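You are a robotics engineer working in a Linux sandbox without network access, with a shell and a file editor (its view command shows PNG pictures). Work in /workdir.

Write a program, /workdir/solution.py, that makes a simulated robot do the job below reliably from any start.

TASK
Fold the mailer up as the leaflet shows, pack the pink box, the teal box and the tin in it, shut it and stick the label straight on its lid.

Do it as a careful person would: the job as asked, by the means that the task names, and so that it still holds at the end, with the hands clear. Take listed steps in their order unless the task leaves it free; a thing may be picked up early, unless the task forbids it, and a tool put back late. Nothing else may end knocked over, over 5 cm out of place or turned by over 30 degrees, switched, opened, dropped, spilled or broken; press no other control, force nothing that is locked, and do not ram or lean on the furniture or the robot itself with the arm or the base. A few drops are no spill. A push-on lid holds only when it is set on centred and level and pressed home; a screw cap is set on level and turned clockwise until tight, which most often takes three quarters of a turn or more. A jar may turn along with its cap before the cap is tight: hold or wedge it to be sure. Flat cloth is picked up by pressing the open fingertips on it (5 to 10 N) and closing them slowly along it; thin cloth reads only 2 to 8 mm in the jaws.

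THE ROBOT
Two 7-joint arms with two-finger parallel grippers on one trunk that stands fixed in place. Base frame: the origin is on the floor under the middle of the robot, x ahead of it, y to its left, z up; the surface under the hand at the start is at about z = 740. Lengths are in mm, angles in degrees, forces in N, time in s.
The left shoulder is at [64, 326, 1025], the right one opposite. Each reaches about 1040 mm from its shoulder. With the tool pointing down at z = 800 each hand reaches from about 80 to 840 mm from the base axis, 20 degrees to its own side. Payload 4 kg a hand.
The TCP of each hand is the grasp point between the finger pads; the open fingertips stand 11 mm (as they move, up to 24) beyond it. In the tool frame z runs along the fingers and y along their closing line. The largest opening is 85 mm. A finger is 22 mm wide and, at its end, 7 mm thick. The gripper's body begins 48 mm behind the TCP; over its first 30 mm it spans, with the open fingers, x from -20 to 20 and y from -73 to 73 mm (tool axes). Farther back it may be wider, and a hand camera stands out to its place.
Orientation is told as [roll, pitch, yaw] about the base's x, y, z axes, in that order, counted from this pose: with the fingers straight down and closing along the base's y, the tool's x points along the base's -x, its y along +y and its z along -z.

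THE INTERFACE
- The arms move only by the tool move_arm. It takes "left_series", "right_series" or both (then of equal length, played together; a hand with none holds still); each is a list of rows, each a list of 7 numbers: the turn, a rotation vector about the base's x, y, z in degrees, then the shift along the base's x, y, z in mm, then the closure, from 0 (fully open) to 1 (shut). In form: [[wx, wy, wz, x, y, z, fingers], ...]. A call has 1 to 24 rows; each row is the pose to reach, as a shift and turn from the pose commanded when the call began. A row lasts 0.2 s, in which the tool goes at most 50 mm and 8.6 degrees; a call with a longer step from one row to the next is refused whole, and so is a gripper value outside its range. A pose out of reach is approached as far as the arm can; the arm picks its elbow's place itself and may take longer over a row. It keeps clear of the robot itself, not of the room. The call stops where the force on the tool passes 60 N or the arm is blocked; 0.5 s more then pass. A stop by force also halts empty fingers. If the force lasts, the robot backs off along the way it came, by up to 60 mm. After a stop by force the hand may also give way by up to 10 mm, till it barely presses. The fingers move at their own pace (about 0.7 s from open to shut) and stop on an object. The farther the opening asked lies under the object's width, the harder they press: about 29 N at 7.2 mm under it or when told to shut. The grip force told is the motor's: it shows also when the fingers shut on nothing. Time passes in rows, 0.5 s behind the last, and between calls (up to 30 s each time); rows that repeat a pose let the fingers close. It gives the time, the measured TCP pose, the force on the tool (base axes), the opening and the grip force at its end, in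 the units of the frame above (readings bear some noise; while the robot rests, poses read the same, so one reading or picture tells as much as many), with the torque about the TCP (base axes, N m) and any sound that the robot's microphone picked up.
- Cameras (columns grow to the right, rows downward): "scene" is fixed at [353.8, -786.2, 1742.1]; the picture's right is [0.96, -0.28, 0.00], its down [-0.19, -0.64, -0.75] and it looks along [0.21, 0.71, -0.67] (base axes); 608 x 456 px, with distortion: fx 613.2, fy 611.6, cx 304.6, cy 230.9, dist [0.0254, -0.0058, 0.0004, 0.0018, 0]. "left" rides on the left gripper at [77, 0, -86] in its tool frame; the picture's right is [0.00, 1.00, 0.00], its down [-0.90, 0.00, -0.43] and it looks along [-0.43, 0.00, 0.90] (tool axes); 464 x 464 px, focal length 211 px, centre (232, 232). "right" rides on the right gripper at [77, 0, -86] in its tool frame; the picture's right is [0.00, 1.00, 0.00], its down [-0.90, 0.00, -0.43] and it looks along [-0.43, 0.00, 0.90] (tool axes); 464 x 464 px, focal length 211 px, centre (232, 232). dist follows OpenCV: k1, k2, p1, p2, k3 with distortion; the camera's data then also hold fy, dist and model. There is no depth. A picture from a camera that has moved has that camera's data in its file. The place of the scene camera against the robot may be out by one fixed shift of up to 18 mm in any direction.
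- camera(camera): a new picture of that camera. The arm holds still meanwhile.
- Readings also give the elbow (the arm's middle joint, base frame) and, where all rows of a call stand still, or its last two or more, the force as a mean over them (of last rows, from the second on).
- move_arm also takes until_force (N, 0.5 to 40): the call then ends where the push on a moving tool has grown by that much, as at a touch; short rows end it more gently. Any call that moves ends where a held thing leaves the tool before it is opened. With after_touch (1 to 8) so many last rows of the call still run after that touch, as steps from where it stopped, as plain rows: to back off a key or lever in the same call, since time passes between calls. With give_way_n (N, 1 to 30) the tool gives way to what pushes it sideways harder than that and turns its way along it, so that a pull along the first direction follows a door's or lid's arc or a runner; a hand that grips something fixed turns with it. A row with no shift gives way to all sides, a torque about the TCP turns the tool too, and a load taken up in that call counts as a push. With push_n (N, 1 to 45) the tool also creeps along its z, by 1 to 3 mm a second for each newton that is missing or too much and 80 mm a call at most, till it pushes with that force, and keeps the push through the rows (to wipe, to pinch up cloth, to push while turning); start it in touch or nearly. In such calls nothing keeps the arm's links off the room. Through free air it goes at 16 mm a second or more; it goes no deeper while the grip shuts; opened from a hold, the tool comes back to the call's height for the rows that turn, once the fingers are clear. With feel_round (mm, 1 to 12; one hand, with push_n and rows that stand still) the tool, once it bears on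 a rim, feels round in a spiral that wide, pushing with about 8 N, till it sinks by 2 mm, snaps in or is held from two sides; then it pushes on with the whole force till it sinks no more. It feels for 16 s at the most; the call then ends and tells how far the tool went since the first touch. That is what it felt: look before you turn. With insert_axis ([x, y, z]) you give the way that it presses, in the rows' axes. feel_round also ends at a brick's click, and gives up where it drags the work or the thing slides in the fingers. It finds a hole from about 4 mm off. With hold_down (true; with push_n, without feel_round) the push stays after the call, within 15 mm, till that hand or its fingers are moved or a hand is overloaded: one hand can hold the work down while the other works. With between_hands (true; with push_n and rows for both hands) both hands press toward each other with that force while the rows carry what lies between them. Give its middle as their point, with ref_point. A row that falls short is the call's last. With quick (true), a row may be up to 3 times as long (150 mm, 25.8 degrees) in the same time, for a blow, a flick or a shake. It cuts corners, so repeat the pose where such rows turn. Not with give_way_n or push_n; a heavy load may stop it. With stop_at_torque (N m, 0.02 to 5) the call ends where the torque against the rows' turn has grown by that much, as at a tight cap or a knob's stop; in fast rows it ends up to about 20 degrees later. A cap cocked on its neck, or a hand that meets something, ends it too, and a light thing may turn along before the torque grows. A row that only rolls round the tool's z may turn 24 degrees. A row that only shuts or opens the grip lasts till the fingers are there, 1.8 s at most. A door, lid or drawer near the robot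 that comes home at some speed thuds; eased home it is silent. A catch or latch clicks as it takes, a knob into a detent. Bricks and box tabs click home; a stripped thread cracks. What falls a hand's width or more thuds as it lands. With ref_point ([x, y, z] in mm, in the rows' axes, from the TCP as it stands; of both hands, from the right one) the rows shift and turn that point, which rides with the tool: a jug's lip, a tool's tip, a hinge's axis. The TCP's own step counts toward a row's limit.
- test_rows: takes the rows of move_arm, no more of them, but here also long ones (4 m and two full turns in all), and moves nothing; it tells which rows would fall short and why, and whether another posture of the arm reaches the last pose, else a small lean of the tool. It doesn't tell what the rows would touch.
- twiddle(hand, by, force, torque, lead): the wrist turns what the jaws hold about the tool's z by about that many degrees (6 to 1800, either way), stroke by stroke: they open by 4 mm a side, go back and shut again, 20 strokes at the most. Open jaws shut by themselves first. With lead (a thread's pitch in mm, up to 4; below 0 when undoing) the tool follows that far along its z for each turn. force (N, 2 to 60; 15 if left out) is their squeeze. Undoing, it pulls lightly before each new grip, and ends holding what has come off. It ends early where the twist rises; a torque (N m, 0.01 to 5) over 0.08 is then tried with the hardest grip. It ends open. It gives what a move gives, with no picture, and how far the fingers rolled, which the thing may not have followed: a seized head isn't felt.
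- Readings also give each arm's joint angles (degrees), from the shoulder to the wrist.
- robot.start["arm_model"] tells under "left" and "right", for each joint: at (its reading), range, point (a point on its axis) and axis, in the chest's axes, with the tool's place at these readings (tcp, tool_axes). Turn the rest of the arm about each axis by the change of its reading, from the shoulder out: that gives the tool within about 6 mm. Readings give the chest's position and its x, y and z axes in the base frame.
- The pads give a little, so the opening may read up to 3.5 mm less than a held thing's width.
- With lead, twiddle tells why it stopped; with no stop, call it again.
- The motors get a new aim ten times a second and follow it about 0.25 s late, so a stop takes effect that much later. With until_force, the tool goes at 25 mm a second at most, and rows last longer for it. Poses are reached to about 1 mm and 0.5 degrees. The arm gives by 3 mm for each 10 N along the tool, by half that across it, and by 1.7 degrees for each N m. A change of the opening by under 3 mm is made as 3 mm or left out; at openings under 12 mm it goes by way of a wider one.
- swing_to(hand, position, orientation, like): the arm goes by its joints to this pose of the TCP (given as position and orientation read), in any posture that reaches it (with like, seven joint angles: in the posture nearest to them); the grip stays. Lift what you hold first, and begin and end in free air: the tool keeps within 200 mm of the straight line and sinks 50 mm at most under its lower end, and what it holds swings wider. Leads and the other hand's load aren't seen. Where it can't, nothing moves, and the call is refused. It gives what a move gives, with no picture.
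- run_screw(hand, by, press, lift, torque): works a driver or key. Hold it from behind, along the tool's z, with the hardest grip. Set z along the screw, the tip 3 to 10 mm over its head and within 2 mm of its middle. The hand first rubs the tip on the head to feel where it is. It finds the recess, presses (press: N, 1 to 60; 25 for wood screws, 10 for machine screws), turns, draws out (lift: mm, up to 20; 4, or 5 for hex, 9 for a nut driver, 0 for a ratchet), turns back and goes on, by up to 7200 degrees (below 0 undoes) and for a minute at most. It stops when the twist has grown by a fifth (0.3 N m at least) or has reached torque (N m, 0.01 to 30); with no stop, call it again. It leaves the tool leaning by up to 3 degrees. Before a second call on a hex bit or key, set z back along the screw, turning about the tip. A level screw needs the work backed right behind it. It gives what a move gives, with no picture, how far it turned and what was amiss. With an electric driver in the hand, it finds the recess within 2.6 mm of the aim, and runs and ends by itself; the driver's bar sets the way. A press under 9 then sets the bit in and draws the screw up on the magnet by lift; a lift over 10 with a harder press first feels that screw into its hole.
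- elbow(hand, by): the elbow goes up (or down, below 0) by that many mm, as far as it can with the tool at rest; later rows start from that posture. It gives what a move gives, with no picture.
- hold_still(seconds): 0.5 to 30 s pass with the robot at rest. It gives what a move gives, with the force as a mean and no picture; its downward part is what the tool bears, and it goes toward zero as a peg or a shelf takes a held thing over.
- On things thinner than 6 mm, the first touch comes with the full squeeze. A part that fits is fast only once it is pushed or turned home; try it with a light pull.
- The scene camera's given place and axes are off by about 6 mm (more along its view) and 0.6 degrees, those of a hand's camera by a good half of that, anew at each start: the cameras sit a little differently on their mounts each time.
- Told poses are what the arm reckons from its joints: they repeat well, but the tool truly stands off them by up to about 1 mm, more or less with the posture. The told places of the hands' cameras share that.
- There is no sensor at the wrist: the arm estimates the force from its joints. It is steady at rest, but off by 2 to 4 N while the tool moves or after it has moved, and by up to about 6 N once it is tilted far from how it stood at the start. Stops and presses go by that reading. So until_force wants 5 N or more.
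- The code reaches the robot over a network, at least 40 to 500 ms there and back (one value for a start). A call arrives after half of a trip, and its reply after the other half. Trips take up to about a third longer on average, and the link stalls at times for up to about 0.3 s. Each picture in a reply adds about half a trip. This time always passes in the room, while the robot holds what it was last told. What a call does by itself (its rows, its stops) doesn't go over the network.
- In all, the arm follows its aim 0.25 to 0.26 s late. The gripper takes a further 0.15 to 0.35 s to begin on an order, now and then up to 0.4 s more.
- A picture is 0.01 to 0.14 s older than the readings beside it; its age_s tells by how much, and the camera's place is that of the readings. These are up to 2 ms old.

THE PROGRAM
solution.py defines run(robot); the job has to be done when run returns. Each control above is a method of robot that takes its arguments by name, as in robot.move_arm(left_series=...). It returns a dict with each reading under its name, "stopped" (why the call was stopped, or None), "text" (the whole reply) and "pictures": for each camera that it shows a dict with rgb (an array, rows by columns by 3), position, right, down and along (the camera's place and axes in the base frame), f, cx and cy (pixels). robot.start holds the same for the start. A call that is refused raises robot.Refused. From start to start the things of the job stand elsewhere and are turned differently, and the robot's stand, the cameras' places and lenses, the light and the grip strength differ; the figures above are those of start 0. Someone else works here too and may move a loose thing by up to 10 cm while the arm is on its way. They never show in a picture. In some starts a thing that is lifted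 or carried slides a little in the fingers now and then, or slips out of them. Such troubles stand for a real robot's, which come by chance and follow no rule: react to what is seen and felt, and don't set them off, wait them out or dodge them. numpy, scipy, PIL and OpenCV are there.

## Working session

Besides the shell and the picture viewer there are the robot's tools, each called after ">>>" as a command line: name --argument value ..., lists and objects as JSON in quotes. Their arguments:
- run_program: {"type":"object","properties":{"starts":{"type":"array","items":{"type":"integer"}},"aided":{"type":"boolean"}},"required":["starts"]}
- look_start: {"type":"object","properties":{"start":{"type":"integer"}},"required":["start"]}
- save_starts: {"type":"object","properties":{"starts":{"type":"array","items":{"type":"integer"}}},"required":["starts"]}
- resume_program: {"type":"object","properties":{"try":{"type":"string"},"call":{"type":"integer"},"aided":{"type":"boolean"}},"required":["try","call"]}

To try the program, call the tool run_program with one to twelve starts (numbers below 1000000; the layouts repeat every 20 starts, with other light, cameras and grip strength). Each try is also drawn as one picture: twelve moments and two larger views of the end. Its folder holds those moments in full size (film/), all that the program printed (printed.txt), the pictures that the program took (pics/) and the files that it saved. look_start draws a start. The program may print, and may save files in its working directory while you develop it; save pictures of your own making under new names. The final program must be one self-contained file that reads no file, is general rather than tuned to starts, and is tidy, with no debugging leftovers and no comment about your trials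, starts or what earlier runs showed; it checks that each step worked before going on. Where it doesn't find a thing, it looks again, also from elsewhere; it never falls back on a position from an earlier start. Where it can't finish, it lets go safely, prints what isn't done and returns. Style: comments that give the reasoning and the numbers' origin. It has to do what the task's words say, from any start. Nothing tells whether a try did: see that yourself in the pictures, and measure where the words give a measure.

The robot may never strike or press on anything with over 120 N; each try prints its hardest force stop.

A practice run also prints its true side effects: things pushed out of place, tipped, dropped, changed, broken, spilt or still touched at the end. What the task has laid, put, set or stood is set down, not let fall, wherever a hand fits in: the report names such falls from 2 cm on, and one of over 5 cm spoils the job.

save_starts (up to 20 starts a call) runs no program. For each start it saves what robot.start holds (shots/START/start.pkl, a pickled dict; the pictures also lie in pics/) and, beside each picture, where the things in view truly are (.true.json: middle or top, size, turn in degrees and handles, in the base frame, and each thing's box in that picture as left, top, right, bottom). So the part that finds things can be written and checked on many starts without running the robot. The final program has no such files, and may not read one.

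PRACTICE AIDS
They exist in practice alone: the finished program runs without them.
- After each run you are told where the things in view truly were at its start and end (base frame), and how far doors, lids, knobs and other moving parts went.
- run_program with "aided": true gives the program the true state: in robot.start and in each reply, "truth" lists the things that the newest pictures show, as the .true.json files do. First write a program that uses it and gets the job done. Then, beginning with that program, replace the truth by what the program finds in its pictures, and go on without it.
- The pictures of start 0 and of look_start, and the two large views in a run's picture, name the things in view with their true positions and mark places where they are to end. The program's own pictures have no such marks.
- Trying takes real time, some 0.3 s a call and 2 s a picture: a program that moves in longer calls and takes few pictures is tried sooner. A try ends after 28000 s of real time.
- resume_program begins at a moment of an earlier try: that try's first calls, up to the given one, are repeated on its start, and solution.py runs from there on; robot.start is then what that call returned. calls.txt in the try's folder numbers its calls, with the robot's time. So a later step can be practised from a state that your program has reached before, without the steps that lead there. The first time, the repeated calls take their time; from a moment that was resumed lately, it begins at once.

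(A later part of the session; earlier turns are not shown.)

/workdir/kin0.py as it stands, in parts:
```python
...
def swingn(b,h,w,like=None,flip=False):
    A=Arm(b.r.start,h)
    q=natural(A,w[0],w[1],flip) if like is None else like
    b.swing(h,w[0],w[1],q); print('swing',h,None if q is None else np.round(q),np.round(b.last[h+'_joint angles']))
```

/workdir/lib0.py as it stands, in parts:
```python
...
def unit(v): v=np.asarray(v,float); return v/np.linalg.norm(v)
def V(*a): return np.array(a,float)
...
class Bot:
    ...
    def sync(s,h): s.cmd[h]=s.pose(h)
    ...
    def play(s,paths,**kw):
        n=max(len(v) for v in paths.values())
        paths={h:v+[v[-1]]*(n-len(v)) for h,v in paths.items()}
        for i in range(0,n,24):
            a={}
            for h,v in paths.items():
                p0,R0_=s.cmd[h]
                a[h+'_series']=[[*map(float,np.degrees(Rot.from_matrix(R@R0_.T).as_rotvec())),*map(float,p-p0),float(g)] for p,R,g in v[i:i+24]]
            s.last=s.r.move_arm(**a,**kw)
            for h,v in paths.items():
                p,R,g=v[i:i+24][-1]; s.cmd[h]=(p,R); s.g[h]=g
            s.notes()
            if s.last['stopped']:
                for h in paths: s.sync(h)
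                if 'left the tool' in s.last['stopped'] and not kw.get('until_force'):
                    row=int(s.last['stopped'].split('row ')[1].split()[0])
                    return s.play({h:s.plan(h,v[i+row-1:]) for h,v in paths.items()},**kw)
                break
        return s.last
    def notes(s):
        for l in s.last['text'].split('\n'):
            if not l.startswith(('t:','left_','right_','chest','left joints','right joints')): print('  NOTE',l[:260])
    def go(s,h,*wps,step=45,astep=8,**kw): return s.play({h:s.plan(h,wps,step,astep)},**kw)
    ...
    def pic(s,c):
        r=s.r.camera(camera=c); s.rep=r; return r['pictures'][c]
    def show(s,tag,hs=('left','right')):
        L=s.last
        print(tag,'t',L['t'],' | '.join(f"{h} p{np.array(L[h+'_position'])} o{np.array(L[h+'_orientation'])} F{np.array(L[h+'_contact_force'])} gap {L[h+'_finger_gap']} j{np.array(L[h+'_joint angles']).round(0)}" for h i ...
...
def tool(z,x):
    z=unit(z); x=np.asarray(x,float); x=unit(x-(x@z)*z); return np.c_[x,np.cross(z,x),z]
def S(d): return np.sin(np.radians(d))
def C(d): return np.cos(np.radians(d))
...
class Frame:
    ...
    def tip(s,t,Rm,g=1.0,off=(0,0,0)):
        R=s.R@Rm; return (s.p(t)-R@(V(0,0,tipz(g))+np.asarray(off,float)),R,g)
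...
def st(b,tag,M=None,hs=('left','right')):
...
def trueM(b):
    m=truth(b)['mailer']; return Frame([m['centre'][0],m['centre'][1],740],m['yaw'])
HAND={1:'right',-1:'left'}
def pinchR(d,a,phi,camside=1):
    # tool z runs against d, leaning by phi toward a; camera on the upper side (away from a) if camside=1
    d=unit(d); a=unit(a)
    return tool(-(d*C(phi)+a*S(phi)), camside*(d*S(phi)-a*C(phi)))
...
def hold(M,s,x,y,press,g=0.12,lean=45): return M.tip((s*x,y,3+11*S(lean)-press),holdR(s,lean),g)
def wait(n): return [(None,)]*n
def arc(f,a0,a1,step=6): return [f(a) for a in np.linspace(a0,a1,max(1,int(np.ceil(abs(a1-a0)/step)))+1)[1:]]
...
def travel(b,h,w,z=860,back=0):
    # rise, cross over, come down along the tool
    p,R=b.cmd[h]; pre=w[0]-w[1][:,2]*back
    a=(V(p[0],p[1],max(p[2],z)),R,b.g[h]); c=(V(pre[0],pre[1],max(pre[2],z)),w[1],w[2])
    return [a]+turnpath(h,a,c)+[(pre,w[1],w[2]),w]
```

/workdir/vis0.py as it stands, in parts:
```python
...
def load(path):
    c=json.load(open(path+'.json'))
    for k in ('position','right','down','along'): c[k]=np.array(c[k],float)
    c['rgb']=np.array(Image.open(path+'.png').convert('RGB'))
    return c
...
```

View /workdir/start0/pics/000_scene.png

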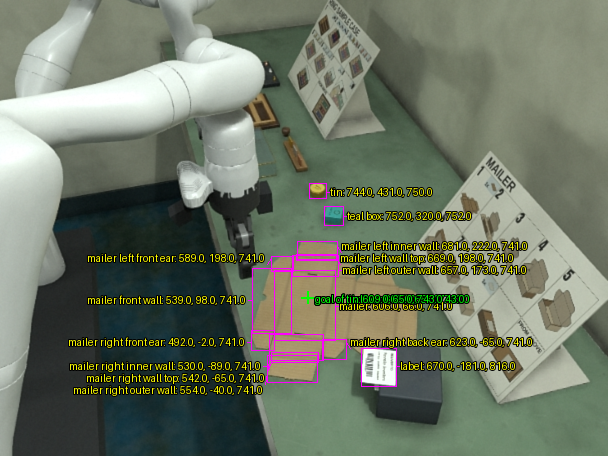

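```bash
cd /workdir; cat vis0.py; echo ----; cat exp/e9.py; echo ----; cat exp/e11.py; echo ---; cat exp/e12.py; python3 - <<'E'
import json,glob
for s in range(20):
    T={}
    for f in glob.glob(f'shots/{s}/pics/*.true.json'):
        d=json.load(open(f))
        L=d if isinstance(d,list) else d.get('things',d)
        for t in L: T[t['name']]=t
    o=f'{s:2d} '
    for n in ('mailer','pink box','teal box','tin','label'):
        if n in T:
            t=T[n]; c=t.get('centre',t.get('middle')); o+=f"{n[:4]} {int(c[0])},{int(c[1])},{t.get('yaw',0):.0f} | "
    print(o)
print(T.keys())
print(T['mailer']);print(T.get('label'))
E
```

```text
import json, numpy as np, cv2
from PIL import Image
def load(path):
    c=json.load(open(path+'.json'))
    for k in ('position','right','down','along'): c[k]=np.array(c[k],float)
    c['rgb']=np.array(Image.open(path+'.png').convert('RGB'))
    return c
def ray(c,u,v):
    x=(u-c['cx'])/c['f']; y=(v-c['cy'])/c.get('fy',c['f'])
    d=c['along']+x*c['right']+y*c['down']; return d/np.linalg.norm(d)
def hit(c,u,v,z):
    d=ray(c,u,v); return c['position']+d*(z-c['position'][2])/d[2]
def tri(obs):
    A=np.zeros((3,3)); b=np.zeros(3)
    for c,u,v in obs:
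        d=ray(c,u,v); M=np.eye(3)-np.outer(d,d); A+=M; b+=M@c['position']
    return np.linalg.solve(A,b)
def proj(c,P):
    d=np.asarray(P,float)-c['position']; z=d@c['along']; x=d@c['right']/z; y=d@c['down']/z
    if 'dist' in c:
        k1,k2,p1,p2,k3=c['dist']; r2=x*x+y*y; f=1+k1*r2+k2*r2*r2+k3*r2**3
        x,y=x*f+2*p1*x*y+p2*(r2+2*x*x), y*f+p1*(r2+2*y*y)+2*p2*x*y
    return np.stack([c['cx']+c['f']*x,c['cy']+c.get('fy',c['f'])*y],-1),z
def warp(c,o,ex,ey,w,h):
    X,Y=np.meshgrid(np.arange(w),np.arange(h))
    P=np.asarray(o,float)+X[...,None]*np.asarray(ex,float)+Y[...,None]*np.asarray(ey,float)
    uv,z=proj(c,P)
    return cv2.remap(c['rgb'],uv[...,0].astype(np.float32),uv[...,1].astype(np.float32),cv2.INTER_CUBIC)
----
def run(robot):
    b=Bot(robot); M=trueM(b)
    RL=tool([0,0,-1],[0,-1,0])
    b.go('left',M.tip((0,0,20),RL,0.0))
    b.go('left',M.tip((0,0,-6),RL,0.0),M.tip((0,-35,-6),RL,0.0),M.tip((0,-35,20),RL,0.0),step=5); st(b,'drag',M)
    M=trueM(b)
    b.go('left',hold(M,-1,40,0,-80),hold(M,-1,40,0,-10)); b.show('h',['left'])
    b.go('left',hold(M,-1,40,0,18),step=5); st(b,'hold',M,['left'])
    def flift(name,P,n,L,pen,angs,g=0.0,tilt=7):
        n=unit(n); RR=tool(-n*S(tilt)+V(0,0,-C(tilt)),np.cross([0,0,-1],n))
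        sg=np.sign(RR[:,1]@n); off=(0,sg*85*(1-g)/2,0); z0=7*S(tilt)
        T=lambda u,z: M.tip(V(*P)+n*u+V(0,0,z),RR,g,off)
        b.go('right',T(10,100),T(6,8)); b.show('f',['right'])
        b.go('right',T(6,z0-1),T(-pen,z0-1),step=3); st(b,name+' push',M,['right'])
        for a in angs:
            b.go('right',T((L-pen)*C(a)-L,z0-1+(L-pen)*S(a)),step=2); st(b,' arc%d'%a,M,['right'])
        b.pic('scene')
        b.go('right',T(10,30),T(10,100)); st(b,' off',M,[])
    flift('IW',(194.5,-24,0),(1,0,0),50,5,(5,10,15,22,30,45,60))
    flift('wing',(119.5,175,0),(0.56,0.83,0),110,5,(2,4,6,9,12,16,20),g=0.3)
----
def run(robot):
    b=Bot(robot); M=Frame([541,-12,740],-85.5); b.g['right']=1
    def FW(th,phi,g=1,**k): return FWpinch(M,1,th,45,16,phi,g,**k)
    b.go('right',FW(90,0)); b.show('a',['right'])
    b.go('left',*travel(b,'left',campose(M.p(-190,-60,110),M.p(45,-49,40),up=(0,0,-1))+(0,))); b.show('a',['left'])
    b.pic('left')
    b.go('right',*arc(lambda a:FW(a,0),90,128)); st(b,'over',M,['right']); b.show('a',['right']); b.pic('left')
    b.last=robot.hold_still(seconds=10)
    b.go('right',*arc(lambda a:FW(a,0),128,100)); st(b,'back',M,['right'])
    for g in (0.95,0.9,0.85,0.8,0.7):
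        b.go('right',FW(100,0,g),*wait(3)); st(b,' rel',M,['right']); print(b.last['right_finger_gap'])
    b.pic('left')
    b.go('right',FW(90,0,1),*wait(3))
    b.go('right',*arc(lambda a:FW(a,0),90,145)); st(b,'over',M,['right']); b.show('a',['right'])
---
def run(robot):
    b=Bot(robot); M=trueM(b)
    def drag(name,R,g,z,dv,step,off=(0,0,0),at=(0,0)):
        M=trueM(b); a=V(*at,0)
        b.go('left',*travel(b,'left',M.tip(a+V(0,0,z+20),R,g,off),z=800))
        b.go('left',M.tip(a+V(0,0,z-8),R,g,off),step=5)
        b.go('left',M.tip(a+V(*dv,z-8),R,g,off),step=step); st(b,name,M,['left'])
        print('   moved',M.inv(trueM(b).o))
        b.go('left',M.tip(a+V(*dv,z+20),R,g,off))
    RV=tool([0,0,-1],[0,1,0])
    drag('closed',RV,1,3,(0,-40),5)
    drag('closed fast',RV,1,3,(-40,0),20)
    drag('lean open',holdR(-1,30),0.12,8.5,(0,-40),5)
    Rp=tool([S(30),0,-C(30)],[0,1,0]); sg=np.sign(Rp[2,1])
    drag('lean pad',Rp,1,6.5,(-20,0),5)
    M=trueM(b)
    b.go('left',*travel(b,'left',hold(M,-1,-5,15,-10),z=800))
    b.go('left',hold(M,-1,-5,15,26),step=5); st(b,'hold',M,['left'])
    def flift(name,P,n,L,pen,angs,g=0.0,tilt=7,cam=1):
        n=unit(n); RR=tool(-n*S(tilt)+V(0,0,-C(tilt)),cam*np.cross([0,0,-1],n))
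        sg=np.sign(RR[:,1]@n); off=(0,sg*85*(1-g)/2,0); z0=7*S(tilt)
        T=lambda u,z: M.tip(V(*P)+n*u+V(0,0,z),RR,g,off)
        b.go('right',*travel(b,'right',T(6,8))); b.show('f',['right'])
        b.go('right',T(6,z0-1),T(-pen,z0-1),step=3); st(b,name+' push',M,['right'])
        for a in angs:
            b.go('right',T((L-pen)*C(a)-L,z0-1+(L-pen)*S(a)+3*min(1,a/10)),step=3); st(b,' arc%d'%a,M,['right'])
        b.pic('scene'); st(b,' pic',M,[])
        b.go('right',T(0,50),T(10,100)); st(b,' off',M,[])
    flift('FW',(40,-98.5,0),(0,-1,0),49,13,(10,20,30,40,50,60,70),g=0.6,tilt=5,cam=-1)
 0 mail 606,66,-116 | pink 514,333,168 | teal 752,320,-117 | tin 744,431,116 | labe 670,-181,-114 | 
 1 mail 535,-51,49 | pink 531,247,-129 | teal 380,207,8 | tin 755,283,-36 | labe 570,-342,-90 | 
 2 mail 622,16,-10 | pink 456,276,-67 | teal 755,316,1 | tin 538,311,107 | labe 543,-398,-62 | 
 3 mail 622,-18,-62 | pink 637,343,-137 | teal 595,220,83 | tin 772,206,-139 | labe 684,-298,-76 | 
 4 mail 565,-38,-178 | pink 448,281,91 | teal 720,140,52 | tin 565,289,179 | labe 569,-350,-126 | 
 5 mail 597,107,-145 | pink 592,330,-145 | teal 666,384,-28 | tin 482,245,82 | labe 529,-360,-113 | 
 6 mail 663,52,107 | pink 662,356,-25 | teal 792,213,173 | tin 535,251,46 | labe 730,-201,-99 | 
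 7 mail 628,-142,118 | pink 622,131,-48 | teal 519,205,-46 | tin 549,333,-123 | labe 683,-405,-104 | 
 8 mail 496,-62,39 | pink 512,279,-24 | teal 751,175,-126 | tin 521,351,175 | labe 625,-394,-59 | 
 9 mail 627,-57,-85 | pink 533,268,130 | teal 754,178,-117 | tin 618,244,-143 | labe 741,-336,-104 | 
10 mail 628,147,61 | pink 844,204,7 | teal 853,294,-22 | tin 638,408,116 | labe 744,-327,-88 | 
11 mail 609,4,141 | pink 760,379,-128 | teal 728,299,-11 | tin 627,429,-160 | labe 641,-356,-55 | 
12 mail 585,36,-120 | pink 586,280,144 | teal 764,126,-19 | tin 584,374,-92 | labe 476,-314,-121 | 
13 mail 636,-76,-111 | pink 657,170,-7 | teal 722,283,-92 | tin 548,275,72 | labe 580,-386,-95 | 
14 mail 584,-49,-100 | pink 716,134,-50 | teal 654,346,8 | tin 869,175,27 | labe 603,-409,-75 | 
15 mail 579,-150,-108 | pink 760,70,-58 | teal 834,167,173 | tin 669,129,115 | labe 773,-397,-120 | 
16 mail 603,-157,-113 | pink 615,128,86 | teal 767,229,98 | tin 566,347,155 | labe 709,-400,-114 | 
17 mail 581,-15,-123 | pink 765,114,-80 | teal 520,228,-139 | tin 724,270,19 | labe 579,-416,-95 | 
18 mail 630,-2,-86 | pink 584,373,-131 | teal 775,326,-16 | tin 676,306,-158 | labe 673,-331,-74 | 
19 mail 622,-50,-116 | pink 642,189,-85 | teal 687,360,-120 | tin 738,207,164 | labe 664,-349,-69 | 
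dict_keys(['mailer', 'pink box', 'mailer inside', 'teal box', 'tin', 'label', 'mailer right inner wall', 'mailer right wall top', 'mailer right outer wall', 'mailer right front ear', 'mailer right back ear', 'mailer front wall', 'mailer right lid wing', 'label feeder', 'mailer back wall', 'mailer lid'])
{'name': 'mailer', 'centre': [622.0, -50.0, 741.0], 'size': [186.0, 99.0, 3.0], 'yaw': -116.0, 'tilt': 0, 'foot_top_z': [740.0, 743.0], 'box': [47, 204, 141, 273]}
{'name': 'label', 'centre': [664.0, -349.0, 816.0], 'size': [76.0, 60.0, 0.0], 'yaw': -69.0, 'tilt': 0, 'foot_top_z': [815.0, 816.0]}
```

```bash
cd /workdir; for r in 015 016 017; do echo == $r; cut -c1-200 runs/${r}_start18/printed.txt | grep -v '^a t' | head -24; done; echo; cut -c1-220 runs/018_start9/printed.txt | tail -22; cat exp/e10.py | head -20
```

```text
== 015
f t 34.3 right p[ 707.  -105.8  770. ] o[  -7.1    0.  -119.2] F[-0.2  0.4  0.7] gap 59.2 j[17. 74. -0. 28. -5. 83. 45.]
wing push t36 M[541, -13, 741],-85,0 lFE=0 lBE=0 |r [102.2 149.7   4.1] F[3. 4. 0.]
 arc2 t37 M[541, -13, 741],-85,0 BW=1 LID=1 lFE=0 lBE=0 rWG=1 |r [102.3 149.2   7.6] F[ 2.  5. -0.]
 arc4 t38 M[540, -13, 741],-85,0 BW=2 LID=1 lFE=0 lBE=0 rWG=2 |r [102.4 149.1  11.5] F[ 2.  5. -2.]
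 arc6 t40 M[540, -13, 741],-85,0 BW=2 LID=2 lFE=0 lBE=0 rWG=4 |r [102.7 148.6  14.6] F[ 3.  4. -1.]
 arc9 t41 M[540, -13, 741],-85,0 BW=4 LID=3 lFE=0 lBE=0 rWG=6 |r [102.5 147.9  20.4] F[ 3.  4. -0.]
 arc12 t42 M[540, -13, 741],-85,0 BW=5 LID=4 lFE=0 lBE=0 rWG=7 |r [102.1 147.2  25.4] F[ 2.  4. -1.]
 arc16 t44 M[540, -13, 741],-85,0 BW=6 LID=6 lFE=0 lBE=0 rWG=10 |r [101.8 145.1  32.6] F[ 4.  5. -0.]
 arc20 t45 M[540, -13, 741],-85,0 BW=8 LID=7 lFE=0 lBE=0 rWG=14 |r [101.2 143.2  39.6] F[ 3.  5. -1.]
 arc26 t47 M[540, -13, 741],-85,0 BW=8 LID=9 lFE=0 lBE=0 rWG=26 |r [ 98.1 139.9  50. ] F[ 4.  6. -1.]
 pic t47 M[540, -13, 741],-85,0 BW=8 LID=9 lFE=0 lBE=0 rWG=26
 off t49 M[540, -13, 741],-85,0 lFE=0 lBE=0 rWG=7
fw t 53.1 right p[467.9 -65.1 748.3] o[ 45.    0.  -85.2] F[ 3.3 -0.7  1.4] gap 51.1 j[ 75.  57.  31. 132. -21. -33.  52.]
under t53 M[540, -13, 741],-85,0 lFE=0 lBE=0 |r [ 45.7 -61.6  -6.4] F[1. 3. 1.]
lift t56 M[542, -13, 741],-84,0 FW=36 lFE=0 lBE=0 |r [ 47.  -48.2  27.7] F[ 2. -3. -2.]
pinch t58 M[542, -13, 741],-84,0 FW=44 lFE=0 lBE=0 |r [ 46.  -60.3  14.4] F[2. 4. 5.]
STOPPED stopped in row 3 (left hand): the held thing left the tool; the commanded pose is now the measured one
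90 t62 M[542, -12, 742],-85,0 FW=89 lFE=0 lBE=0 |r [ 45.4 -47.4  20.6] F[-1. -1.  3.]
over 110 0 t64 M[537, -10, 743],-83,1 FW=109 lFE=0 lBE=0 rOW=1 |r [ 44.6 -44.7  20.3] F[-1. -5.  5.]
 rel t67 M[548, -12, 742],-85,0 FW=58 lFE=0 lBE=0 rOW=1
over 110 20 t75 M[538, -11, 741],-84,0 FW=109 lFE=0 lBE=0 rOW=1 |r [ 43.6 -43.4  21.4] F[-1. -4.  7.]
 rel t78 M[545, -12, 742],-85,0 FW=62 lFE=0 lBE=0 rOW=1
over 125 0 t82 M[540, -12, 741],-85,0 FW=124 lFE=0 lBE=0 rOW=0 |r [ 44.5 -37.9  17.8] F[-1. -2.  5.]
 rel t86 M[559, -17, 742],-93,0 FW=69 lFE=0 lBE=0 rOW=0
== 016
over 135 10 t90 M[538, -13, 741],-86,0 FW=132 lBE=0 |r [ 44.7 -38.5  17. ] F[-4. -0. 13.]
 rel t94 M[551, -16, 742],-92,0 FW=80 lBE=0
 rel t99 M[551, -16, 742],-92,0 FW=80 lBE=0
over 145 0 t104 M[543, -11, 741],-86,0 FW=132 lBE=1 |r [ 46.6 -38.8  11.9] F[-2.  0.  6.]
 rel t108 M[553, -21, 742],-96,0 FW=72 lBE=1
 rel t114 M[553, -21, 742],-96,0 FW=72 lBE=1
over 135 20 t139 M[540, -12, 741],-86,0 FW=122 lBE=1 lOW=1 |r [ 46.7 -39.6  18.8] F[-1. -1. 12.]
 rel t143 M[553, -17, 742],-93,0 FW=77 lBE=1 lOW=1
 rel t148 M[553, -17, 742],-93,0 FW=77 lBE=1 lOW=1
over 135 30 t183 M[540, -10, 741],-86,0 FW=122 lBE=1 lOW=1 |r [ 46.3 -39.7  18.5] F[ 1. -2. 11.]
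 rel t186 M[552, -14, 742],-91,0 FW=81 lBE=1 lOW=1
 rel t192 M[552, -14, 742],-91,0 FW=81 lBE=1 lOW=1
== 017
over t85 M[542, -14, 741],-86,0 FW=128 lFE=0 rBE=1 |r [ 45.9 -36.2  17.8] F[ 1.  0. 13.]
back t98 M[542, -13, 741],-86,0 FW=100 lFE=0 rBE=1 |r [ 45.8 -45.4  21.5] F[ 1. -1. 12.]
 rel t100 M[545, -14, 741],-86,0 FW=96 lFE=0 rBE=1 |r [ 46.1 -45.7  14.9] F[-1.  1.  3.]
4.8
 rel t101 M[548, -13, 742],-86,0 FW=90 lFE=0 rBE=1 |r [ 46.3 -45.9  13.6] F[-0. -1.  1.]
8.4
 rel t103 M[551, -13, 742],-86,0 FW=84 lFE=0 rBE=1 |r [ 46.3 -45.9  13.7] F[-0. -1.  1.]
12.4
 rel t105 M[552, -13, 742],-86,0 FW=80 lFE=0 rBE=1 |r [ 46.3 -45.8  13.9] F[-0. -1.  1.]
17.6
 rel t106 M[554, -13, 742],-85,0 FW=76 lFE=0 rBE=1 |r [ 46.  -45.8  13.7] F[-1. -0.  0.]
25.6
  NOTE right hand out of reach, approached as far as the arm can: row 9 (row 9: joint 6 at its end (1 is at the shoulder); short by 6.0 mm and 8.0 degrees)
over t112 M[546, -13, 741],-86,0 FW=131 rBE=1 |r [ 45.9 -38.2   9.8] F[-1. -0.  2.]

hold t46 M[584, -31, 741],-85,0  |l [ 4.9 16.9  9.8] F[-7. -8. 37.]
f t 56.9 right p[498.4 -79.3 772.6] o[-4.9  0.  95.2] F[-0.7 -0.4  0.5] gap 33.5 j[  40.   44.   15.   99.  -15.   34. -103.]
  NOTE stops so far: 1, the hardest at 60 N
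  NOTE stopped in row 10 (left hand): the force on the tool passed its limit at 60 N (the readings are from after the stop); the commanded pose is now the measured one
FW push t60 M[589, -31, 741],-84,0 lOW=1 rBE=0 rOW=0 |r [ 41.6 -75.5   0.9] F[0. 1. 3.]
  NOTE stops so far: 1, the hardest at 60 N
 arc10 t62 M[589, -31, 741],-84,0 lOW=1 rBE=0 rOW=0 |r [ 39.9 -69.5   9.4] F[1. 1. 1.]
  NOTE stops so far: 1, the hardest at 60 N
 arc20 t64 M[589, -31, 741],-84,0 lOW=1 rBE=0 rOW=0 |r [ 39.5 -68.3  16. ] F[1. 0. 0.]
  NOTE stops so far: 1, the hardest at 60 N
 arc30 t66 M[589, -31, 741],-84,0 lOW=1 rBE=0 rOW=0 |r [ 40.  -65.7  22. ] F[ 1.  0. -0.]
  NOTE stops so far: 1, the hardest at 60 N
 arc40 t67 M[589, -31, 741],-84,0 lOW=1 rBE=0 rOW=0 |r [ 39.3 -62.1  27. ] F[-0.  1.  0.]
  NOTE stops so far: 1, the hardest at 60 N
 arc50 t69 M[589, -31, 741],-84,0 lOW=1 rBE=0 rOW=0 |r [ 40.4 -57.4  31.3] F[1. 0. 0.]
  NOTE stops so far: 1, the hardest at 60 N
 arc60 t70 M[589, -31, 741],-84,0 lOW=1 rBE=0 rOW=0 |r [ 39.7 -52.1  34.7] F[-0. -1.  0.]
  NOTE stops so far: 1, the hardest at 60 N
 arc70 t72 M[589, -31, 741],-84,0 lOW=1 rBE=0 rOW=0 |r [ 39.4 -46.1  37.7] F[-2. -1.  0.]
 pic t72 M[589, -31, 741],-84,0 lOW=1 rBE=0 rOW=0
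  NOTE stops so far: 1, the hardest at 60 N
 off t74 M[589, -31, 741],-84,0 lOW=1 rBE=0 rOW=0
def run(robot):
    b=Bot(robot); M=trueM(b)
    b.cmd['left']=hold(M,-1,40,0,18)[:2]
    def flift(name,P,n,L,pen,angs,g=0.0,tilt=7,cam=1):
        n=unit(n); RR=tool(-n*S(tilt)+V(0,0,-C(tilt)),cam*np.cross([0,0,-1],n))
        sg=np.sign(RR[:,1]@n); off=(0,sg*85*(1-g)/2,0); z0=7*S(tilt)
        T=lambda u,z: M.tip(V(*P)+n*u+V(0,0,z),RR,g,off)
        b.go('right',*travel(b,'right',T(6,8))); b.show('f',['right'])
        b.go('right',T(6,z0-1),T(-pen,z0-1),step=3); st(b,name+' push',M,['right'])
        for a in angs:
            b.go('right',T((L-pen)*C(a)-L,z0-1+(L-pen)*S(a)),step=2); st(b,' arc%d'%a,M,['right'])
        b.pic('scene'); st(b,' pic',M,[])
        b.go('right',T(10,30),T(10,100)); st(b,' off',M,[])
    flift('wing',(119.5,175,0),(0.56,0.83,0),110,5,(2,4,6,9,12,16,20,26),g=0.3,cam=-1)
    # front wall
    M=trueM(b); g=0.4; h=85*(1-g)/2
    n=V(0,S(45),C(45)); d=V(0,-C(45),S(45)); R=pinchR(d,V(1,0,0),0)
    R=tool(-d,[-1,0,0])
    A=M.tip(V(45,-80,-24)+n*h,R,g)
    b.go('right',*travel(b,'right',A,back=45)); b.show('fw',['right']); st(b,'under',M,['right'])
```

```bash
cd /workdir; python3 - <<'E'
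s=open('lib0.py').read()
s=s.replace("""            s.notes()
            if s.last['stopped']:""","""            s.notes()
            if 'out of reach' in s.last['text']:
                for h in paths:
                    if h+' hand out of reach' in s.last['text']: s.sync(h)
            if s.last['stopped']:""")
s=s.replace("'left joints','right joints'))","'left joints','right joints','stops so far'))")
s+='''
def flift(b,h,M,P,n,L,pen,amax,g=0.55,tilt=5,cam=1,trace=(),off_=True):
    n=unit(n); RR=tool(-n*S(tilt)+V(0,0,-C(tilt)),cam*np.cross([0,0,-1],n))
    sg=np.sign(RR[:,1]@n); off=(0,sg*85*(1-g)/2,0); z0=7*S(tilt)
    T=lambda u,z: M.tip(V(*P)+n*u+V(0,0,z),RR,g,off)
    A=lambda a:T((L-pen)*C(a)-L,z0-1+(L-pen)*S(a)+3*min(1,a/10))
    b.go(h,*travel(b,h,T(8,8),z=830))
    b.go(h,T(7,z0-1),T(-pen,z0-1),step=3); st(b,'push',M)
    a0=0
    for a in list(trace)+[amax]:
        b.go(h,*arc(A,a0,a,5)); a0=a; st(b,' arc%d'%a,M,[h])
    if off_: b.go(h,T(-L+L*C(amax)+5,L+15),step=10); st(b,' off',M,[])
def wallpinch(M,hinge,u,a,th,x,r,phi,g,dn=0,cam=1):
    # hinge: point on the crease; u: flat direction of the flap; a: along the crease toward the hand's side
    u=V(*u); a=V(*a); d=u*C(th)+V(0,0,S(th)); n=-u*S(th)+V(0,0,C(th))
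    return M.tip(V(*hinge)+a*x+d*r+n*dn,pinchR(d,a,phi,cam),g)
def FWp(M,s,th,x,r,phi,g=1,dz=0,**k): return wallpinch(M,(0,-49.5,1.5+dz),(0,-1,0),(s,0,0),th,x,r,phi,g,**k)
def home(b):
    swingn(b,'left',(V(480,260,950),tool([0,0,-1],[0,-1,0])))
    swingn(b,'right',(V(480,-200,950),tool([0,0,-1],[0,1,0])))
'''
open('lib0.py','w').write(s)
E
cat > exp/e13.py <<'E'
def run(robot):
    b=Bot(robot); M=trueM(b)
    home(b); b.pic('scene'); M=trueM(b)
    b.go('left',*travel(b,'left',hold(M,-1,10,15,-10),z=830))
    b.go('left',hold(M,-1,10,15,17),step=5); st(b,'hold',M,['left'])
    flift(b,'right',M,(35,-98.5,0),(0,-1,0),49,8,85,cam=-1,trace=(10,20,40,60))
    b.pic('scene'); st(b,'pic',M,[])
    M=trueM(b)
    P=lambda th,g=1,r=26,**k:FWp(M,1,th,40,r,25,g,**k)
    b.go('right',*travel(b,'right',P(60,0.42),z=810,back=35)); st(b,'straddle',M,['right']); b.show('',['right'])
    b.go('right',P(60),*wait(4)); st(b,'pinch',M,['right']); b.show('',['right'])
    b.go('left',hold(M,-1,10,15,-10),hold(M,-1,130,15,-120)); st(b,'free',M,['right'])
    b.go('right',*arc(lambda a:P(a,dz=-3),60,130)); st(b,'over',M,['right']); b.show('',['right'])
    b.go('right',*arc(lambda a:P(a,dz=-1),130,45)); st(b,'tilt',M,['right']); b.show('',['right'])
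    b.pic('scene'); st(b,'pic',M,[])
E
cat lib0.py kin0.py exp/e13.py > solution.py
```

```text
(no output)
```

>>> run_program --starts '[18]' --aided true

```text
start 18: the program ran to its end; ended at 59 s after 23 calls; force stops 0; side effects: none; picture: runs/019_start18/film.png
truly, at the start (base frame, mm): mailer middle [630.0, -2.0, 741.0], turned -86.0 degrees; pink box middle [584.0, 373.0, 752.0], turned -131.0 degrees; mailer inside top [634.0, -2.0, 743.0], turned -86.0 degrees; teal box middle [775.0, 326.0, 752.0], turned -16.0 degrees; tin middle [676.0, 306.0, 750.0], turned -158.0 degrees; label middle [673.0, -331.0, 816.0], turned -74.0 degrees; mailer right front ear middle [565.0, -118.0, 741.0], turned to -0.0 degrees (shut 90.0, open 0.0); mailer left inner wall middle [618.0, 170.0, 741.0], turned to 0.0 degrees (shut 90.0, open 0.0); mailer left front ear middle [550.0, 103.0, 741.0], turned to -0.0 degrees (shut 90.0, open 0.0); mailer left wall top middle [620.0, 143.0, 741.0], turned to 0.0 degrees (shut 90.0, open 0.0); mailer front wall middle [556.0, -7.0, 741.0], turned to 0.0 degrees (shut 90.0, open 0.0); mailer left outer wall middle [622.0, 115.0, 741.0], turned to -0.0 degrees (shut 90.0, open 0.0); mailer right outer wall middle [638.0, -120.0, 741.0], turned to -0.0 degrees (shut 90.0, open 0.0); mailer right wall top middle [640.0, -148.0, 741.0], turned to 0.0 degrees (shut 90.0, open 0.0); mailer right inner wall middle [642.0, -175.0, 741.0], turned to 0.0 degrees (shut 90.0, open 0.0); mailer left back ear middle [695.0, 114.0, 741.0], turned to 0.0 degrees (shut 90.0, open 0.0)
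truly, at the end (base frame, mm): mailer middle [632.0, -3.0, 742.0], turned -85.0 degrees; pink box middle [584.0, 373.0, 752.0], turned -131.0 degrees; mailer inside top [636.0, -2.0, 743.0], turned -85.0 degrees; teal box middle [775.0, 326.0, 752.0], turned -16.0 degrees; tin middle [676.0, 306.0, 750.0], turned -158.0 degrees; label middle [673.0, -331.0, 816.0], turned -74.0 degrees; mailer front wall middle [559.0, -9.0, 742.0], turned to 0.0 degrees (shut 90.0, open 0.0); mailer right front ear middle [569.0, -119.0, 742.0], turned to 0.0 degrees (shut 90.0, open 0.0); mailer right outer wall middle [642.0, -120.0, 742.0], turned to 0.1 degrees (shut 90.0, open 0.0); mailer right wall top middle [644.0, -148.0, 742.0], turned to -0.0 degrees (shut 90.0, open 0.0); mailer left wall top middle [621.0, 143.0, 742.0], turned to -0.0 degrees (shut 90.0, open 0.0); mailer left outer wall middle [623.0, 115.0, 742.0], turned to 1.0 degrees (shut 90.0, open 0.0); mailer left inner wall middle [619.0, 170.0, 743.0], turned to -0.0 degrees (shut 90.0, open 0.0); mailer right inner wall middle [646.0, -175.0, 742.0], turned to -0.0 degrees (shut 90.0, open 0.0); mailer left back ear middle [696.0, 114.0, 742.0], turned to 0.0 degrees (shut 90.0, open 0.0); mailer left front ear middle [551.0, 102.0, 742.0], turned to 0.0 degrees (shut 90.0, open 0.0)
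truly, parts that move: mailer right front ear turns from 90 (shut) to 0 (open) degrees: -0 at the start, -0 to -0 on the way, 0 at the end; mailer left inner wall turns from 90 (shut) to 0 (open) degrees: 0 at the start, 0 to 0 on the way, -0 at the end; mailer left front ear turns from 90 (shut) to 0 (open) degrees: -0 at the start, -0 to -0 on the way, 0 at the end; mailer left wall top turns from 90 (shut) to 0 (open) degrees: 0 at the start, 0 to 0 on the way, -0 at the end; mailer front wall turns from 90 (shut) to 0 (open) degrees: 0 at the start, 0 to 8.4 on the way, 0 at the end; mailer left outer wall turns from 90 (shut) to 0 (open) degrees: -0 at the start, -0 to 1 on the way, 1 at the end; mailer right outer wall turns from 90 (shut) to 0 (open) degrees: -0 at the start, -0 to 0.1 on the way, 0.1 at the end; mailer right wall top turns from 90 (shut) to 0 (open) degrees: 0 at the start, 0 to 0 on the way, -0 at the end
swing left [-10.  24. -28.  98.  12.  61.  69.] [-10.  24. -27.  98.  12.  61.  69.]
swing right [ -2.  26. -27.  95.  13.  62.  61.] [ -1.  26. -27.  95.  13.  62.  61.]
hold t18 M[630, -2, 741],-86,0  |l [-10.7  15.9  10.3] F[-1. -1. 23.]
push t28 M[631, -3, 741],-86,0 lOW=1 |l [-10.1  16.8  10.1] F[-0.  0. 23.] |r [ 35.3 -76.4   1.5] F[ 1. -7.  3.]
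 arc10 t29 M[632, -3, 741],-85,0 FW=8 lOW=1 |r [ 35.9 -74.9   8.8] F[-0. -4. -2.]
 arc20 t30 M[632, -3, 741],-85,0 lOW=1 |r [ 36.2 -69.4  19. ] F[ 1. -0. -1.]
 arc40 t31 M[632, -3, 741],-85,0 lOW=1 |r [ 36.3 -61.8  30.9] F[ 1. -0.  0.]
 arc60 t32 M[632, -3, 741],-85,0 lOW=1 |r [ 36.1 -51.2  40.3] F[-0. -1. -1.]
 arc85 t34 M[632, -3, 741],-85,0 lOW=1 |r [ 36.1 -34.   45.3] F[ 0. -1.  1.]
 off t36 M[632, -3, 741],-85,0 lOW=1
pic t36 M[632, -3, 741],-85,0 lOW=1
straddle t44 M[632, -3, 741],-85,0 lOW=1 |r [ 40.5 -62.2  24.2] F[0. 4. 0.]
 t 43.7 right p[564.8 -58.5 780.6] o[ 32.8  21.7 -72. ] F[3.9 0.2 0.1] gap 50.0 j[ 15.  46.  -5. 116.  44. -22.  38.]
pinch t45 M[632, -3, 741],-85,0 lOW=1 |r [ 40.6 -62.7  24.2] F[-2.  5.  1.]
 t 45.4 right p[562.9 -60.1 783.1] o[ 32.8  21.7 -72. ] F[4.5 2.  0.7] gap 0.0 j[ 15.  45.  -5. 117.  44. -22.  38.]
  NOTE stopped in row 3 (left hand): the held thing left the tool; the commanded pose is now the measured one
free t49 M[632, -3, 742],-85,0 lOW=1 |r [ 40.6 -62.3  23.8] F[0. 5. 0.]
  NOTE right hand out of reach, approached as far as the arm can: row 12 (row 12: joint 4 at its end (1 is at the shoulder); short by 6.0 mm and 6.0 degrees)
over t53 M[632, -3, 742],-85,0 lOW=1 |r [ 40.6 -36.   20. ] F[-1.  2.  1.]
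 t 52.7 right p[612.6 -55.8 778.2] o[-36.3  20.6 -99.9] F[1.6 1.6 1.2] gap 0.0 j[ 12.  91. -58.   2.  25. 113.  67.]
tilt t58 M[632, -3, 742],-85,0 lOW=1 |r [ 39.3 -68.3  18.3] F[0. 6. 1.]
 t 58.3 right p[552.8 -59.6 773.8] o[ 47.7  17.4 -67. ] F[6.2 0.4 1.4] gap 0.0 j[ 36.  53.  19. 129.  25. -55.  49.]
pic t58 M[632, -3, 742],-85,0 lOW=1
```

```bash
cd /workdir; head -12 runs/019_start18/calls.txt | cut -c1-150
cat > exp/e14.py <<'E'
def run(robot):
    b=Bot(robot); M=Frame([630,-2,740],-86); b.g['left']=0.12
    b.cmd['left']=hold(M,-1,10,15,17)[:2]
    b.go('left',hold(M,-1,10,15,21),step=5); st(b,'hold',M,['left'])
    for pen,tilt in ((13,5),(18,5),(13,1)):
        M=trueM(b)
        flift(b,'right',M,(30,-98.5,0),(0,-1,0),49,pen,40,cam=-1,tilt=tilt,trace=(15,))
E
cat lib0.py kin0.py exp/e14.py > solution.py
```

```text
1 7.5 s swing_to
2 12.4 s swing_to
3 12.6 s camera
4 15.9 s move_arm
5 18.3 s move_arm
6 23.8 s move_arm
7 25.2 s move_arm
8 27.5 s move_arm
9 28.6 s move_arm
10 29.6 s move_arm
11 31.1 s move_arm
12 32.5 s move_arm
```

>>> resume_program --try "019_start18" --call 5 --aided true

```text
start 18: the program ran to its end; ended at 55 s after 18 calls; force stops 0; side effects: rp mailer is still touched; picture: runs/020_start18/film.png
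truly, at the start (base frame, mm): mailer middle [630.0, -2.0, 741.0], turned -86.0 degrees; pink box middle [584.0, 373.0, 752.0], turned -131.0 degrees; mailer inside top [634.0, -2.0, 743.0], turned -86.0 degrees; teal box middle [775.0, 326.0, 752.0], turned -16.0 degrees; tin middle [676.0, 306.0, 750.0], turned -158.0 degrees; label middle [673.0, -331.0, 816.0], turned -74.0 degrees; mailer right front ear middle [565.0, -118.0, 741.0], turned to -0.0 degrees (shut 90.0, open 0.0); mailer left inner wall middle [618.0, 170.0, 741.0], turned to 0.0 degrees (shut 90.0, open 0.0); mailer left front ear middle [550.0, 103.0, 741.0], turned to -0.0 degrees (shut 90.0, open 0.0); mailer left wall top middle [620.0, 143.0, 741.0], turned to 0.0 degrees (shut 90.0, open 0.0); mailer front wall middle [556.0, -7.0, 741.0], turned to 0.0 degrees (shut 90.0, open 0.0); mailer left outer wall middle [622.0, 115.0, 741.0], turned to -0.0 degrees (shut 90.0, open 0.0); mailer right outer wall middle [638.0, -120.0, 741.0], turned to -0.0 degrees (shut 90.0, open 0.0); mailer right wall top middle [640.0, -148.0, 741.0], turned to 0.0 degrees (shut 90.0, open 0.0); mailer right inner wall middle [642.0, -175.0, 741.0], turned to 0.0 degrees (shut 90.0, open 0.0); mailer left back ear middle [695.0, 114.0, 741.0], turned to 0.0 degrees (shut 90.0, open 0.0)
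truly, at the end (base frame, mm): mailer middle [650.0, 0.0, 741.0], turned -82.0 degrees; pink box middle [584.0, 373.0, 752.0], turned -131.0 degrees; mailer inside top [654.0, 1.0, 743.0], turned -82.0 degrees; teal box middle [775.0, 326.0, 752.0], turned -16.0 degrees; tin middle [676.0, 306.0, 750.0], turned -158.0 degrees; label middle [673.0, -331.0, 816.0], turned -74.0 degrees; mailer back wall middle [723.0, 10.0, 742.0], turned to 0.2 degrees (shut 90.0, open 0.0); mailer front wall middle [577.0, -9.0, 742.0], turned to 0.2 degrees (shut 90.0, open 0.0); mailer left outer wall middle [634.0, 117.0, 742.0], turned to 0.6 degrees (shut 90.0, open 0.0); mailer left back ear middle [707.0, 120.0, 742.0], turned to 1.1 degrees (shut 90.0, open 0.0); mailer right front ear middle [592.0, -119.0, 742.0], turned to 1.0 degrees (shut 90.0, open 0.0); mailer left front ear middle [563.0, 101.0, 742.0], turned to 1.1 degrees (shut 90.0, open 0.0); mailer left wall top middle [631.0, 145.0, 742.0], turned to -0.1 degrees (shut 90.0, open 0.0); mailer right outer wall middle [665.0, -116.0, 742.0], turned to 0.7 degrees (shut 90.0, open 0.0); mailer lid middle [795.0, 20.0, 742.0], turned to -0.2 degrees (shut 90.0, open 0.0); mailer right back ear middle [736.0, -100.0, 742.0], turned to 1.0 degrees (shut 90.0, open 0.0)
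truly, parts that move: mailer right front ear turns from 90 (shut) to 0 (open) degrees: -0 at the start, -0 to 1 on the way, 1 at the end; mailer left inner wall turns from 90 (shut) to 0 (open) degrees: 0 at the start, 0 to 0 on the way, 0 at the end; mailer left front ear turns from 90 (shut) to 0 (open) degrees: -0 at the start, -0 to 1.1 on the way, 1.1 at the end; mailer left wall top turns from 90 (shut) to 0 (open) degrees: 0 at the start, -0.1 to 0 on the way, -0.1 at the end; mailer front wall turns from 90 (shut) to 0 (open) degrees: 0 at the start, 0 to 8.7 on the way, 0.2 at the end; mailer left outer wall turns from 90 (shut) to 0 (open) degrees: -0 at the start, -0 to 1.1 on the way, 0.6 at the end; mailer right outer wall turns from 90 (shut) to 0 (open) degrees: -0 at the start, -0 to 1.1 on the way, 0.7 at the end; mailer right wall top turns from 90 (shut) to 0 (open) degrees: 0 at the start, 0 to 0 on the way, -0 at the end
hold t19 M[630, -2, 741],-86,0  |l [-10.3  16.2  10. ] F[-3. -2. 29.]
push t29 M[633, -3, 741],-85,0 lOW=1 |l [-9.5 17.7 10. ] F[-1. -0. 27.] |r [ 31.4 -73.9   1.3] F[  2. -11.   5.]
 arc15 t30 M[636, -2, 741],-85,0 FW=9 lBE=1 lOW=1 rFE=0 rOW=1 |r [ 31.9 -70.6   9.3] F[ 2. -7. -3.]
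 arc40 t32 M[636, -2, 741],-85,0 lBE=1 lOW=1 rFE=0 rOW=1 |r [ 30.9 -57.7  27.2] F[ 0. -0. -1.]
 off t34 M[636, -2, 741],-85,0 lBE=1 lOW=1 rFE=0 rBE=1 rOW=1
push t39 M[644, 0, 741],-84,0 lFE=1 lBE=1 lOW=1 rFE=0 rOW=1 |l [-9.7 16.   9.4] F[ 2.  4. 21.] |r [ 30.9 -68.1   1.4] F[  2. -12.   7.]
 arc15 t40 M[645, 0, 741],-83,0 FW=7 lFE=1 lBE=1 lOW=1 rFE=0 rOW=1 |r [ 30.9 -67.7   7.7] F[-0. -9. -2.]
 arc40 t42 M[645, 0, 741],-83,0 lFE=1 lBE=1 lOW=1 rFE=0 rOW=1 |r [ 30.8 -54.1  23.7] F[ 0.  0. -0.]
 off t44 M[645, 0, 741],-83,0 lFE=1 lBE=1 lOW=1 rFE=0 rBE=1 rOW=1
push t49 M[649, 1, 741],-83,0 lFE=1 lBE=1 lOW=1 rFE=1 rOW=1 |l [-9.   8.6  9. ] F[ 1.  6. 21.] |r [ 30.6 -74.1   0.4] F[  2. -14.   8.]
  NOTE stopped in row 3 (right hand): the held thing left the tool; the commanded pose is now the measured one
 arc15 t52 M[650, 1, 741],-82,0 lFE=1 lBE=1 lOW=1 rFE=1 rOW=1 |r [ 30.8 -65.2  10.9] F[ 0.  0. -0.]
 arc40 t54 M[650, 1, 741],-82,0 lFE=1 lBE=1 lOW=1 rFE=1 rOW=1 |r [ 30.4 -57.7  25. ] F[-1. -1. -1.]
 off t55 M[650, 0, 741],-82,0 lFE=1 lBE=1 lOW=1 rFE=1 rBE=1 rOW=1
```

```bash
cd /workdir; cat >> lib0.py <<'E'
def IWp(M,s,th,y=0,r=26,phi=0,g=1,cam=1,dz=0): return wallpinch(M,(s*149.3,0,1.5+dz),(s,0,0),(0,-1,0),th,-y,r,phi,g,cam=cam)
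def wallaxes(f,th):
    # f=-1 front wall, +1 back wall: returns hinge point, direction up the wall, inner normal
    return V(0,f*49.5,1.5),V(0,f*C(th),S(th)),V(0,-f*S(th),C(th))
def earp(M,s,f,th,be,e,r,phi,g=1,dz=0):
    H,d,n=wallaxes(f,th); E=V(s,0,0)*C(be)+n*S(be)
    return M.tip(H+V(s*90,0,dz)+E*e+d*r,pinchR(d,E,phi),g)
def grab_floor(b,s,M,x,y,press=15):
    h=HAND[s]
    b.go(h,*travel(b,h,hold(M,s,x,y,-10),z=830))
    b.go(h,hold(M,s,x,y,press),step=6)
def leave_floor(b,s,M,x,y):
    b.go(HAND[s],hold(M,s,x,y,-15),hold(M,s,x+130,y,-130))
E
cat > exp/e15.py <<'E'
def run(robot):
    b=Bot(robot); b.pic('scene'); M=Frame([630,-2,740],-86)
    grab_floor(b,1,M,-30,0); st(b,'hold',M,['right'])
    flift(b,'left',M,(-194.5,-24,0),(-1,0,0),45.2,7,85,cam=-1,trace=(20,50))
    b.go('left',*travel(b,'left',IWp(M,-1,80,g=0.1,cam=-1),z=810,back=35)); b.show('',['left'])
    b.go('left',IWp(M,-1,80,cam=-1),*wait(4)); st(b,'pinch',M,['left']); b.show('',['left'])
    leave_floor(b,1,M,-30,0); st(b,'free',M,['left'])
    M=Frame([580,0,740],-90)
    b.go('left',IWp(M,-1,80,cam=-1),step=15); st(b,'dragged',M,['left'])
    b.go('left',*arc(lambda a:IWp(M,-1,a,cam=-1),80,45),IWp(M,-1,45,cam=-1,g=0.75),*wait(3),IWp(M,-1,45,r=80,cam=-1,g=0.75)); st(b,'left',M,['left'])
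    b.pic('scene'); M=trueM(b); st(b,'pic',M,[])
    grab_floor(b,-1,M,0,0); st(b,'hold',M,['left'])
    flift(b,'right',M,(133,-69,0),(1,0,0),43,6,85,cam=-1,trace=(20,50))
    P=lambda th,be,g=1,e=20,phi=75:earp(M,1,-1,th,be,e,22,phi,g)
    b.go('right',*travel(b,'right',P(0,62,g=0.55),z=810,back=35)); b.show('',['right'])
    b.go('right',P(0,62),*wait(4)); st(b,'pinch',M,['right']); b.show('',['right'])
    for th in (15,30,45,60):
        b.go('right',*arc(lambda a:P(a,62-a*0.4),th-15,th)); st(b,'up',M,['right']); print(b.last['right_ft_torque'])
    b.pic('scene'); st(b,'pic',M,[])
E
cat lib0.py kin0.py exp/e15.py > solution.py
python3 - <<'E'
exec(open('/workdir/lib0.py').read())
M=Frame([580,0,740],-90)
for nm,w in (('IW',IWp(M,-1,80,cam=-1)),('ear0',earp(M,1,-1,0,62,20,22,75)),('ear60',earp(M,1,-1,60,38,20,22,75))):
    print(nm,w[0],'x',w[1][:,0].round(2)*10,'z',w[1][:,2]*10)
for s,cam in((-1,-1),(1,-1)):
    n=V(s,0,0); print(M.R@(cam*np.cross([0,0,-1],n)))
E
```

```text
IW [580.  158.  790.9] x [-10.  -0.   0.] z [ 0.  -1.7 -9.8]
ear0 [ 502.2 -110.4  779.8] x [-9.7  1.2 -2.3] z [ 2.6  4.5 -8.5]
ear60 [ 539.5 -124.2  779.3] x [-6.2  2.   7.6] z [-3.9  7.6 -5.2]
[-1. -0.  0.]
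[1. 0. 0.]
```

```bash
cd /workdir; python3 - <<'E'
s=open('lib0.py').read()
s=s.replace("def earp(M,s,f,th,be,e,r,phi,g=1,dz=0):","def earp(M,s,f,th,be,e,r,phi,g=1,dz=0,dx=0):").replace("H+V(s*90,0,dz)+E*e","H+V(s*(90+dx),0,dz)+E*e")
s+='''
def lerp(f,a,b,step=6):
    a=V(*a); b=V(*b); n=max(1,int(np.ceil(np.abs(b-a).max()/step)))
    return [f(*(a+(b-a)*k/n)) for k in range(1,n+1)]
'''
open('lib0.py','w').write(s)
E
cat > exp/e15.py <<'E'
def run(robot):
    b=Bot(robot); b.pic('scene'); M=Frame([630,-2,740],-86)
    grab_floor(b,1,M,-30,0); st(b,'hold',M,['right'])
    flift(b,'left',M,(-194.5,-24,0),(-1,0,0),45.2,7,85,cam=1,trace=(20,50))
    I=lambda th,**k:IWp(M,-1,th,cam=1,**k)
    b.go('left',*travel(b,'left',I(80,g=0.1),z=810,back=35)); b.show('',['left'])
    b.go('left',I(80),*wait(4)); st(b,'pinch',M,['left']); b.show('',['left'])
    leave_floor(b,1,M,-30,0); st(b,'free',M,['left'])
    M=Frame([580,0,740],-90)
    b.go('left',I(80),step=15); st(b,'dragged',M,['left'])
    b.go('left',*arc(I,80,50),I(50,g=0.75),*wait(3),I(50,r=80,g=0.75)); st(b,'left',M,['left'])
    b.pic('scene'); M=trueM(b); st(b,'pic',M,[])
    grab_floor(b,-1,M,0,0); st(b,'hold',M,['left'])
    flift(b,'right',M,(133,-69,0),(1,0,0),43,6,85,cam=1,trace=(20,50))
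    P=lambda th,be,**k:earp(M,1,-1,th,be,17,18,55,**k)
    b.go('right',*travel(b,'right',P(0,85,g=0.05,dx=4),z=810,back=35)); b.show('',['right'])
    b.go('right',P(0,85),*wait(4)); st(b,'pinch',M,['right']); b.show('',['right'])
    K=[(0,85),(5,60),(30,45),(60,20),(78,0)]
    for a,c in zip(K,K[1:]):
        b.go('right',*lerp(P,a,c)); st(b,'up',M,['right']); print(b.last['right_ft_torque'])
    b.pic('scene'); st(b,'pic',M,[])
E
cat lib0.py kin0.py exp/e15.py > solution.py
python3 - <<'E'
exec(open('/workdir/lib0.py').read())
M=Frame([580,0,740],-90)
for nm,w in (('IW',IWp(M,-1,80,cam=1)),('ear0',earp(M,1,-1,0,85,17,18,55)),('ear60',earp(M,1,-1,78,0,17,18,55))):
    print(nm,w[0],'x',w[1][:,0].round(2)*10,'z',w[1][:,2]*10)
E
```

```text
IW [580.  158.  790.9] x [10.  0.  0.] z [ 0.  -1.7 -9.8]
ear0 [498.6 -93.2 778.2] x [-8.2  0.5 -5.7] z [ 5.7  0.7 -8.2]
ear60 [ 523.9 -126.8  772.7] x [-1.7  5.7  8. ] z [ 1.2  8.2 -5.6]
```

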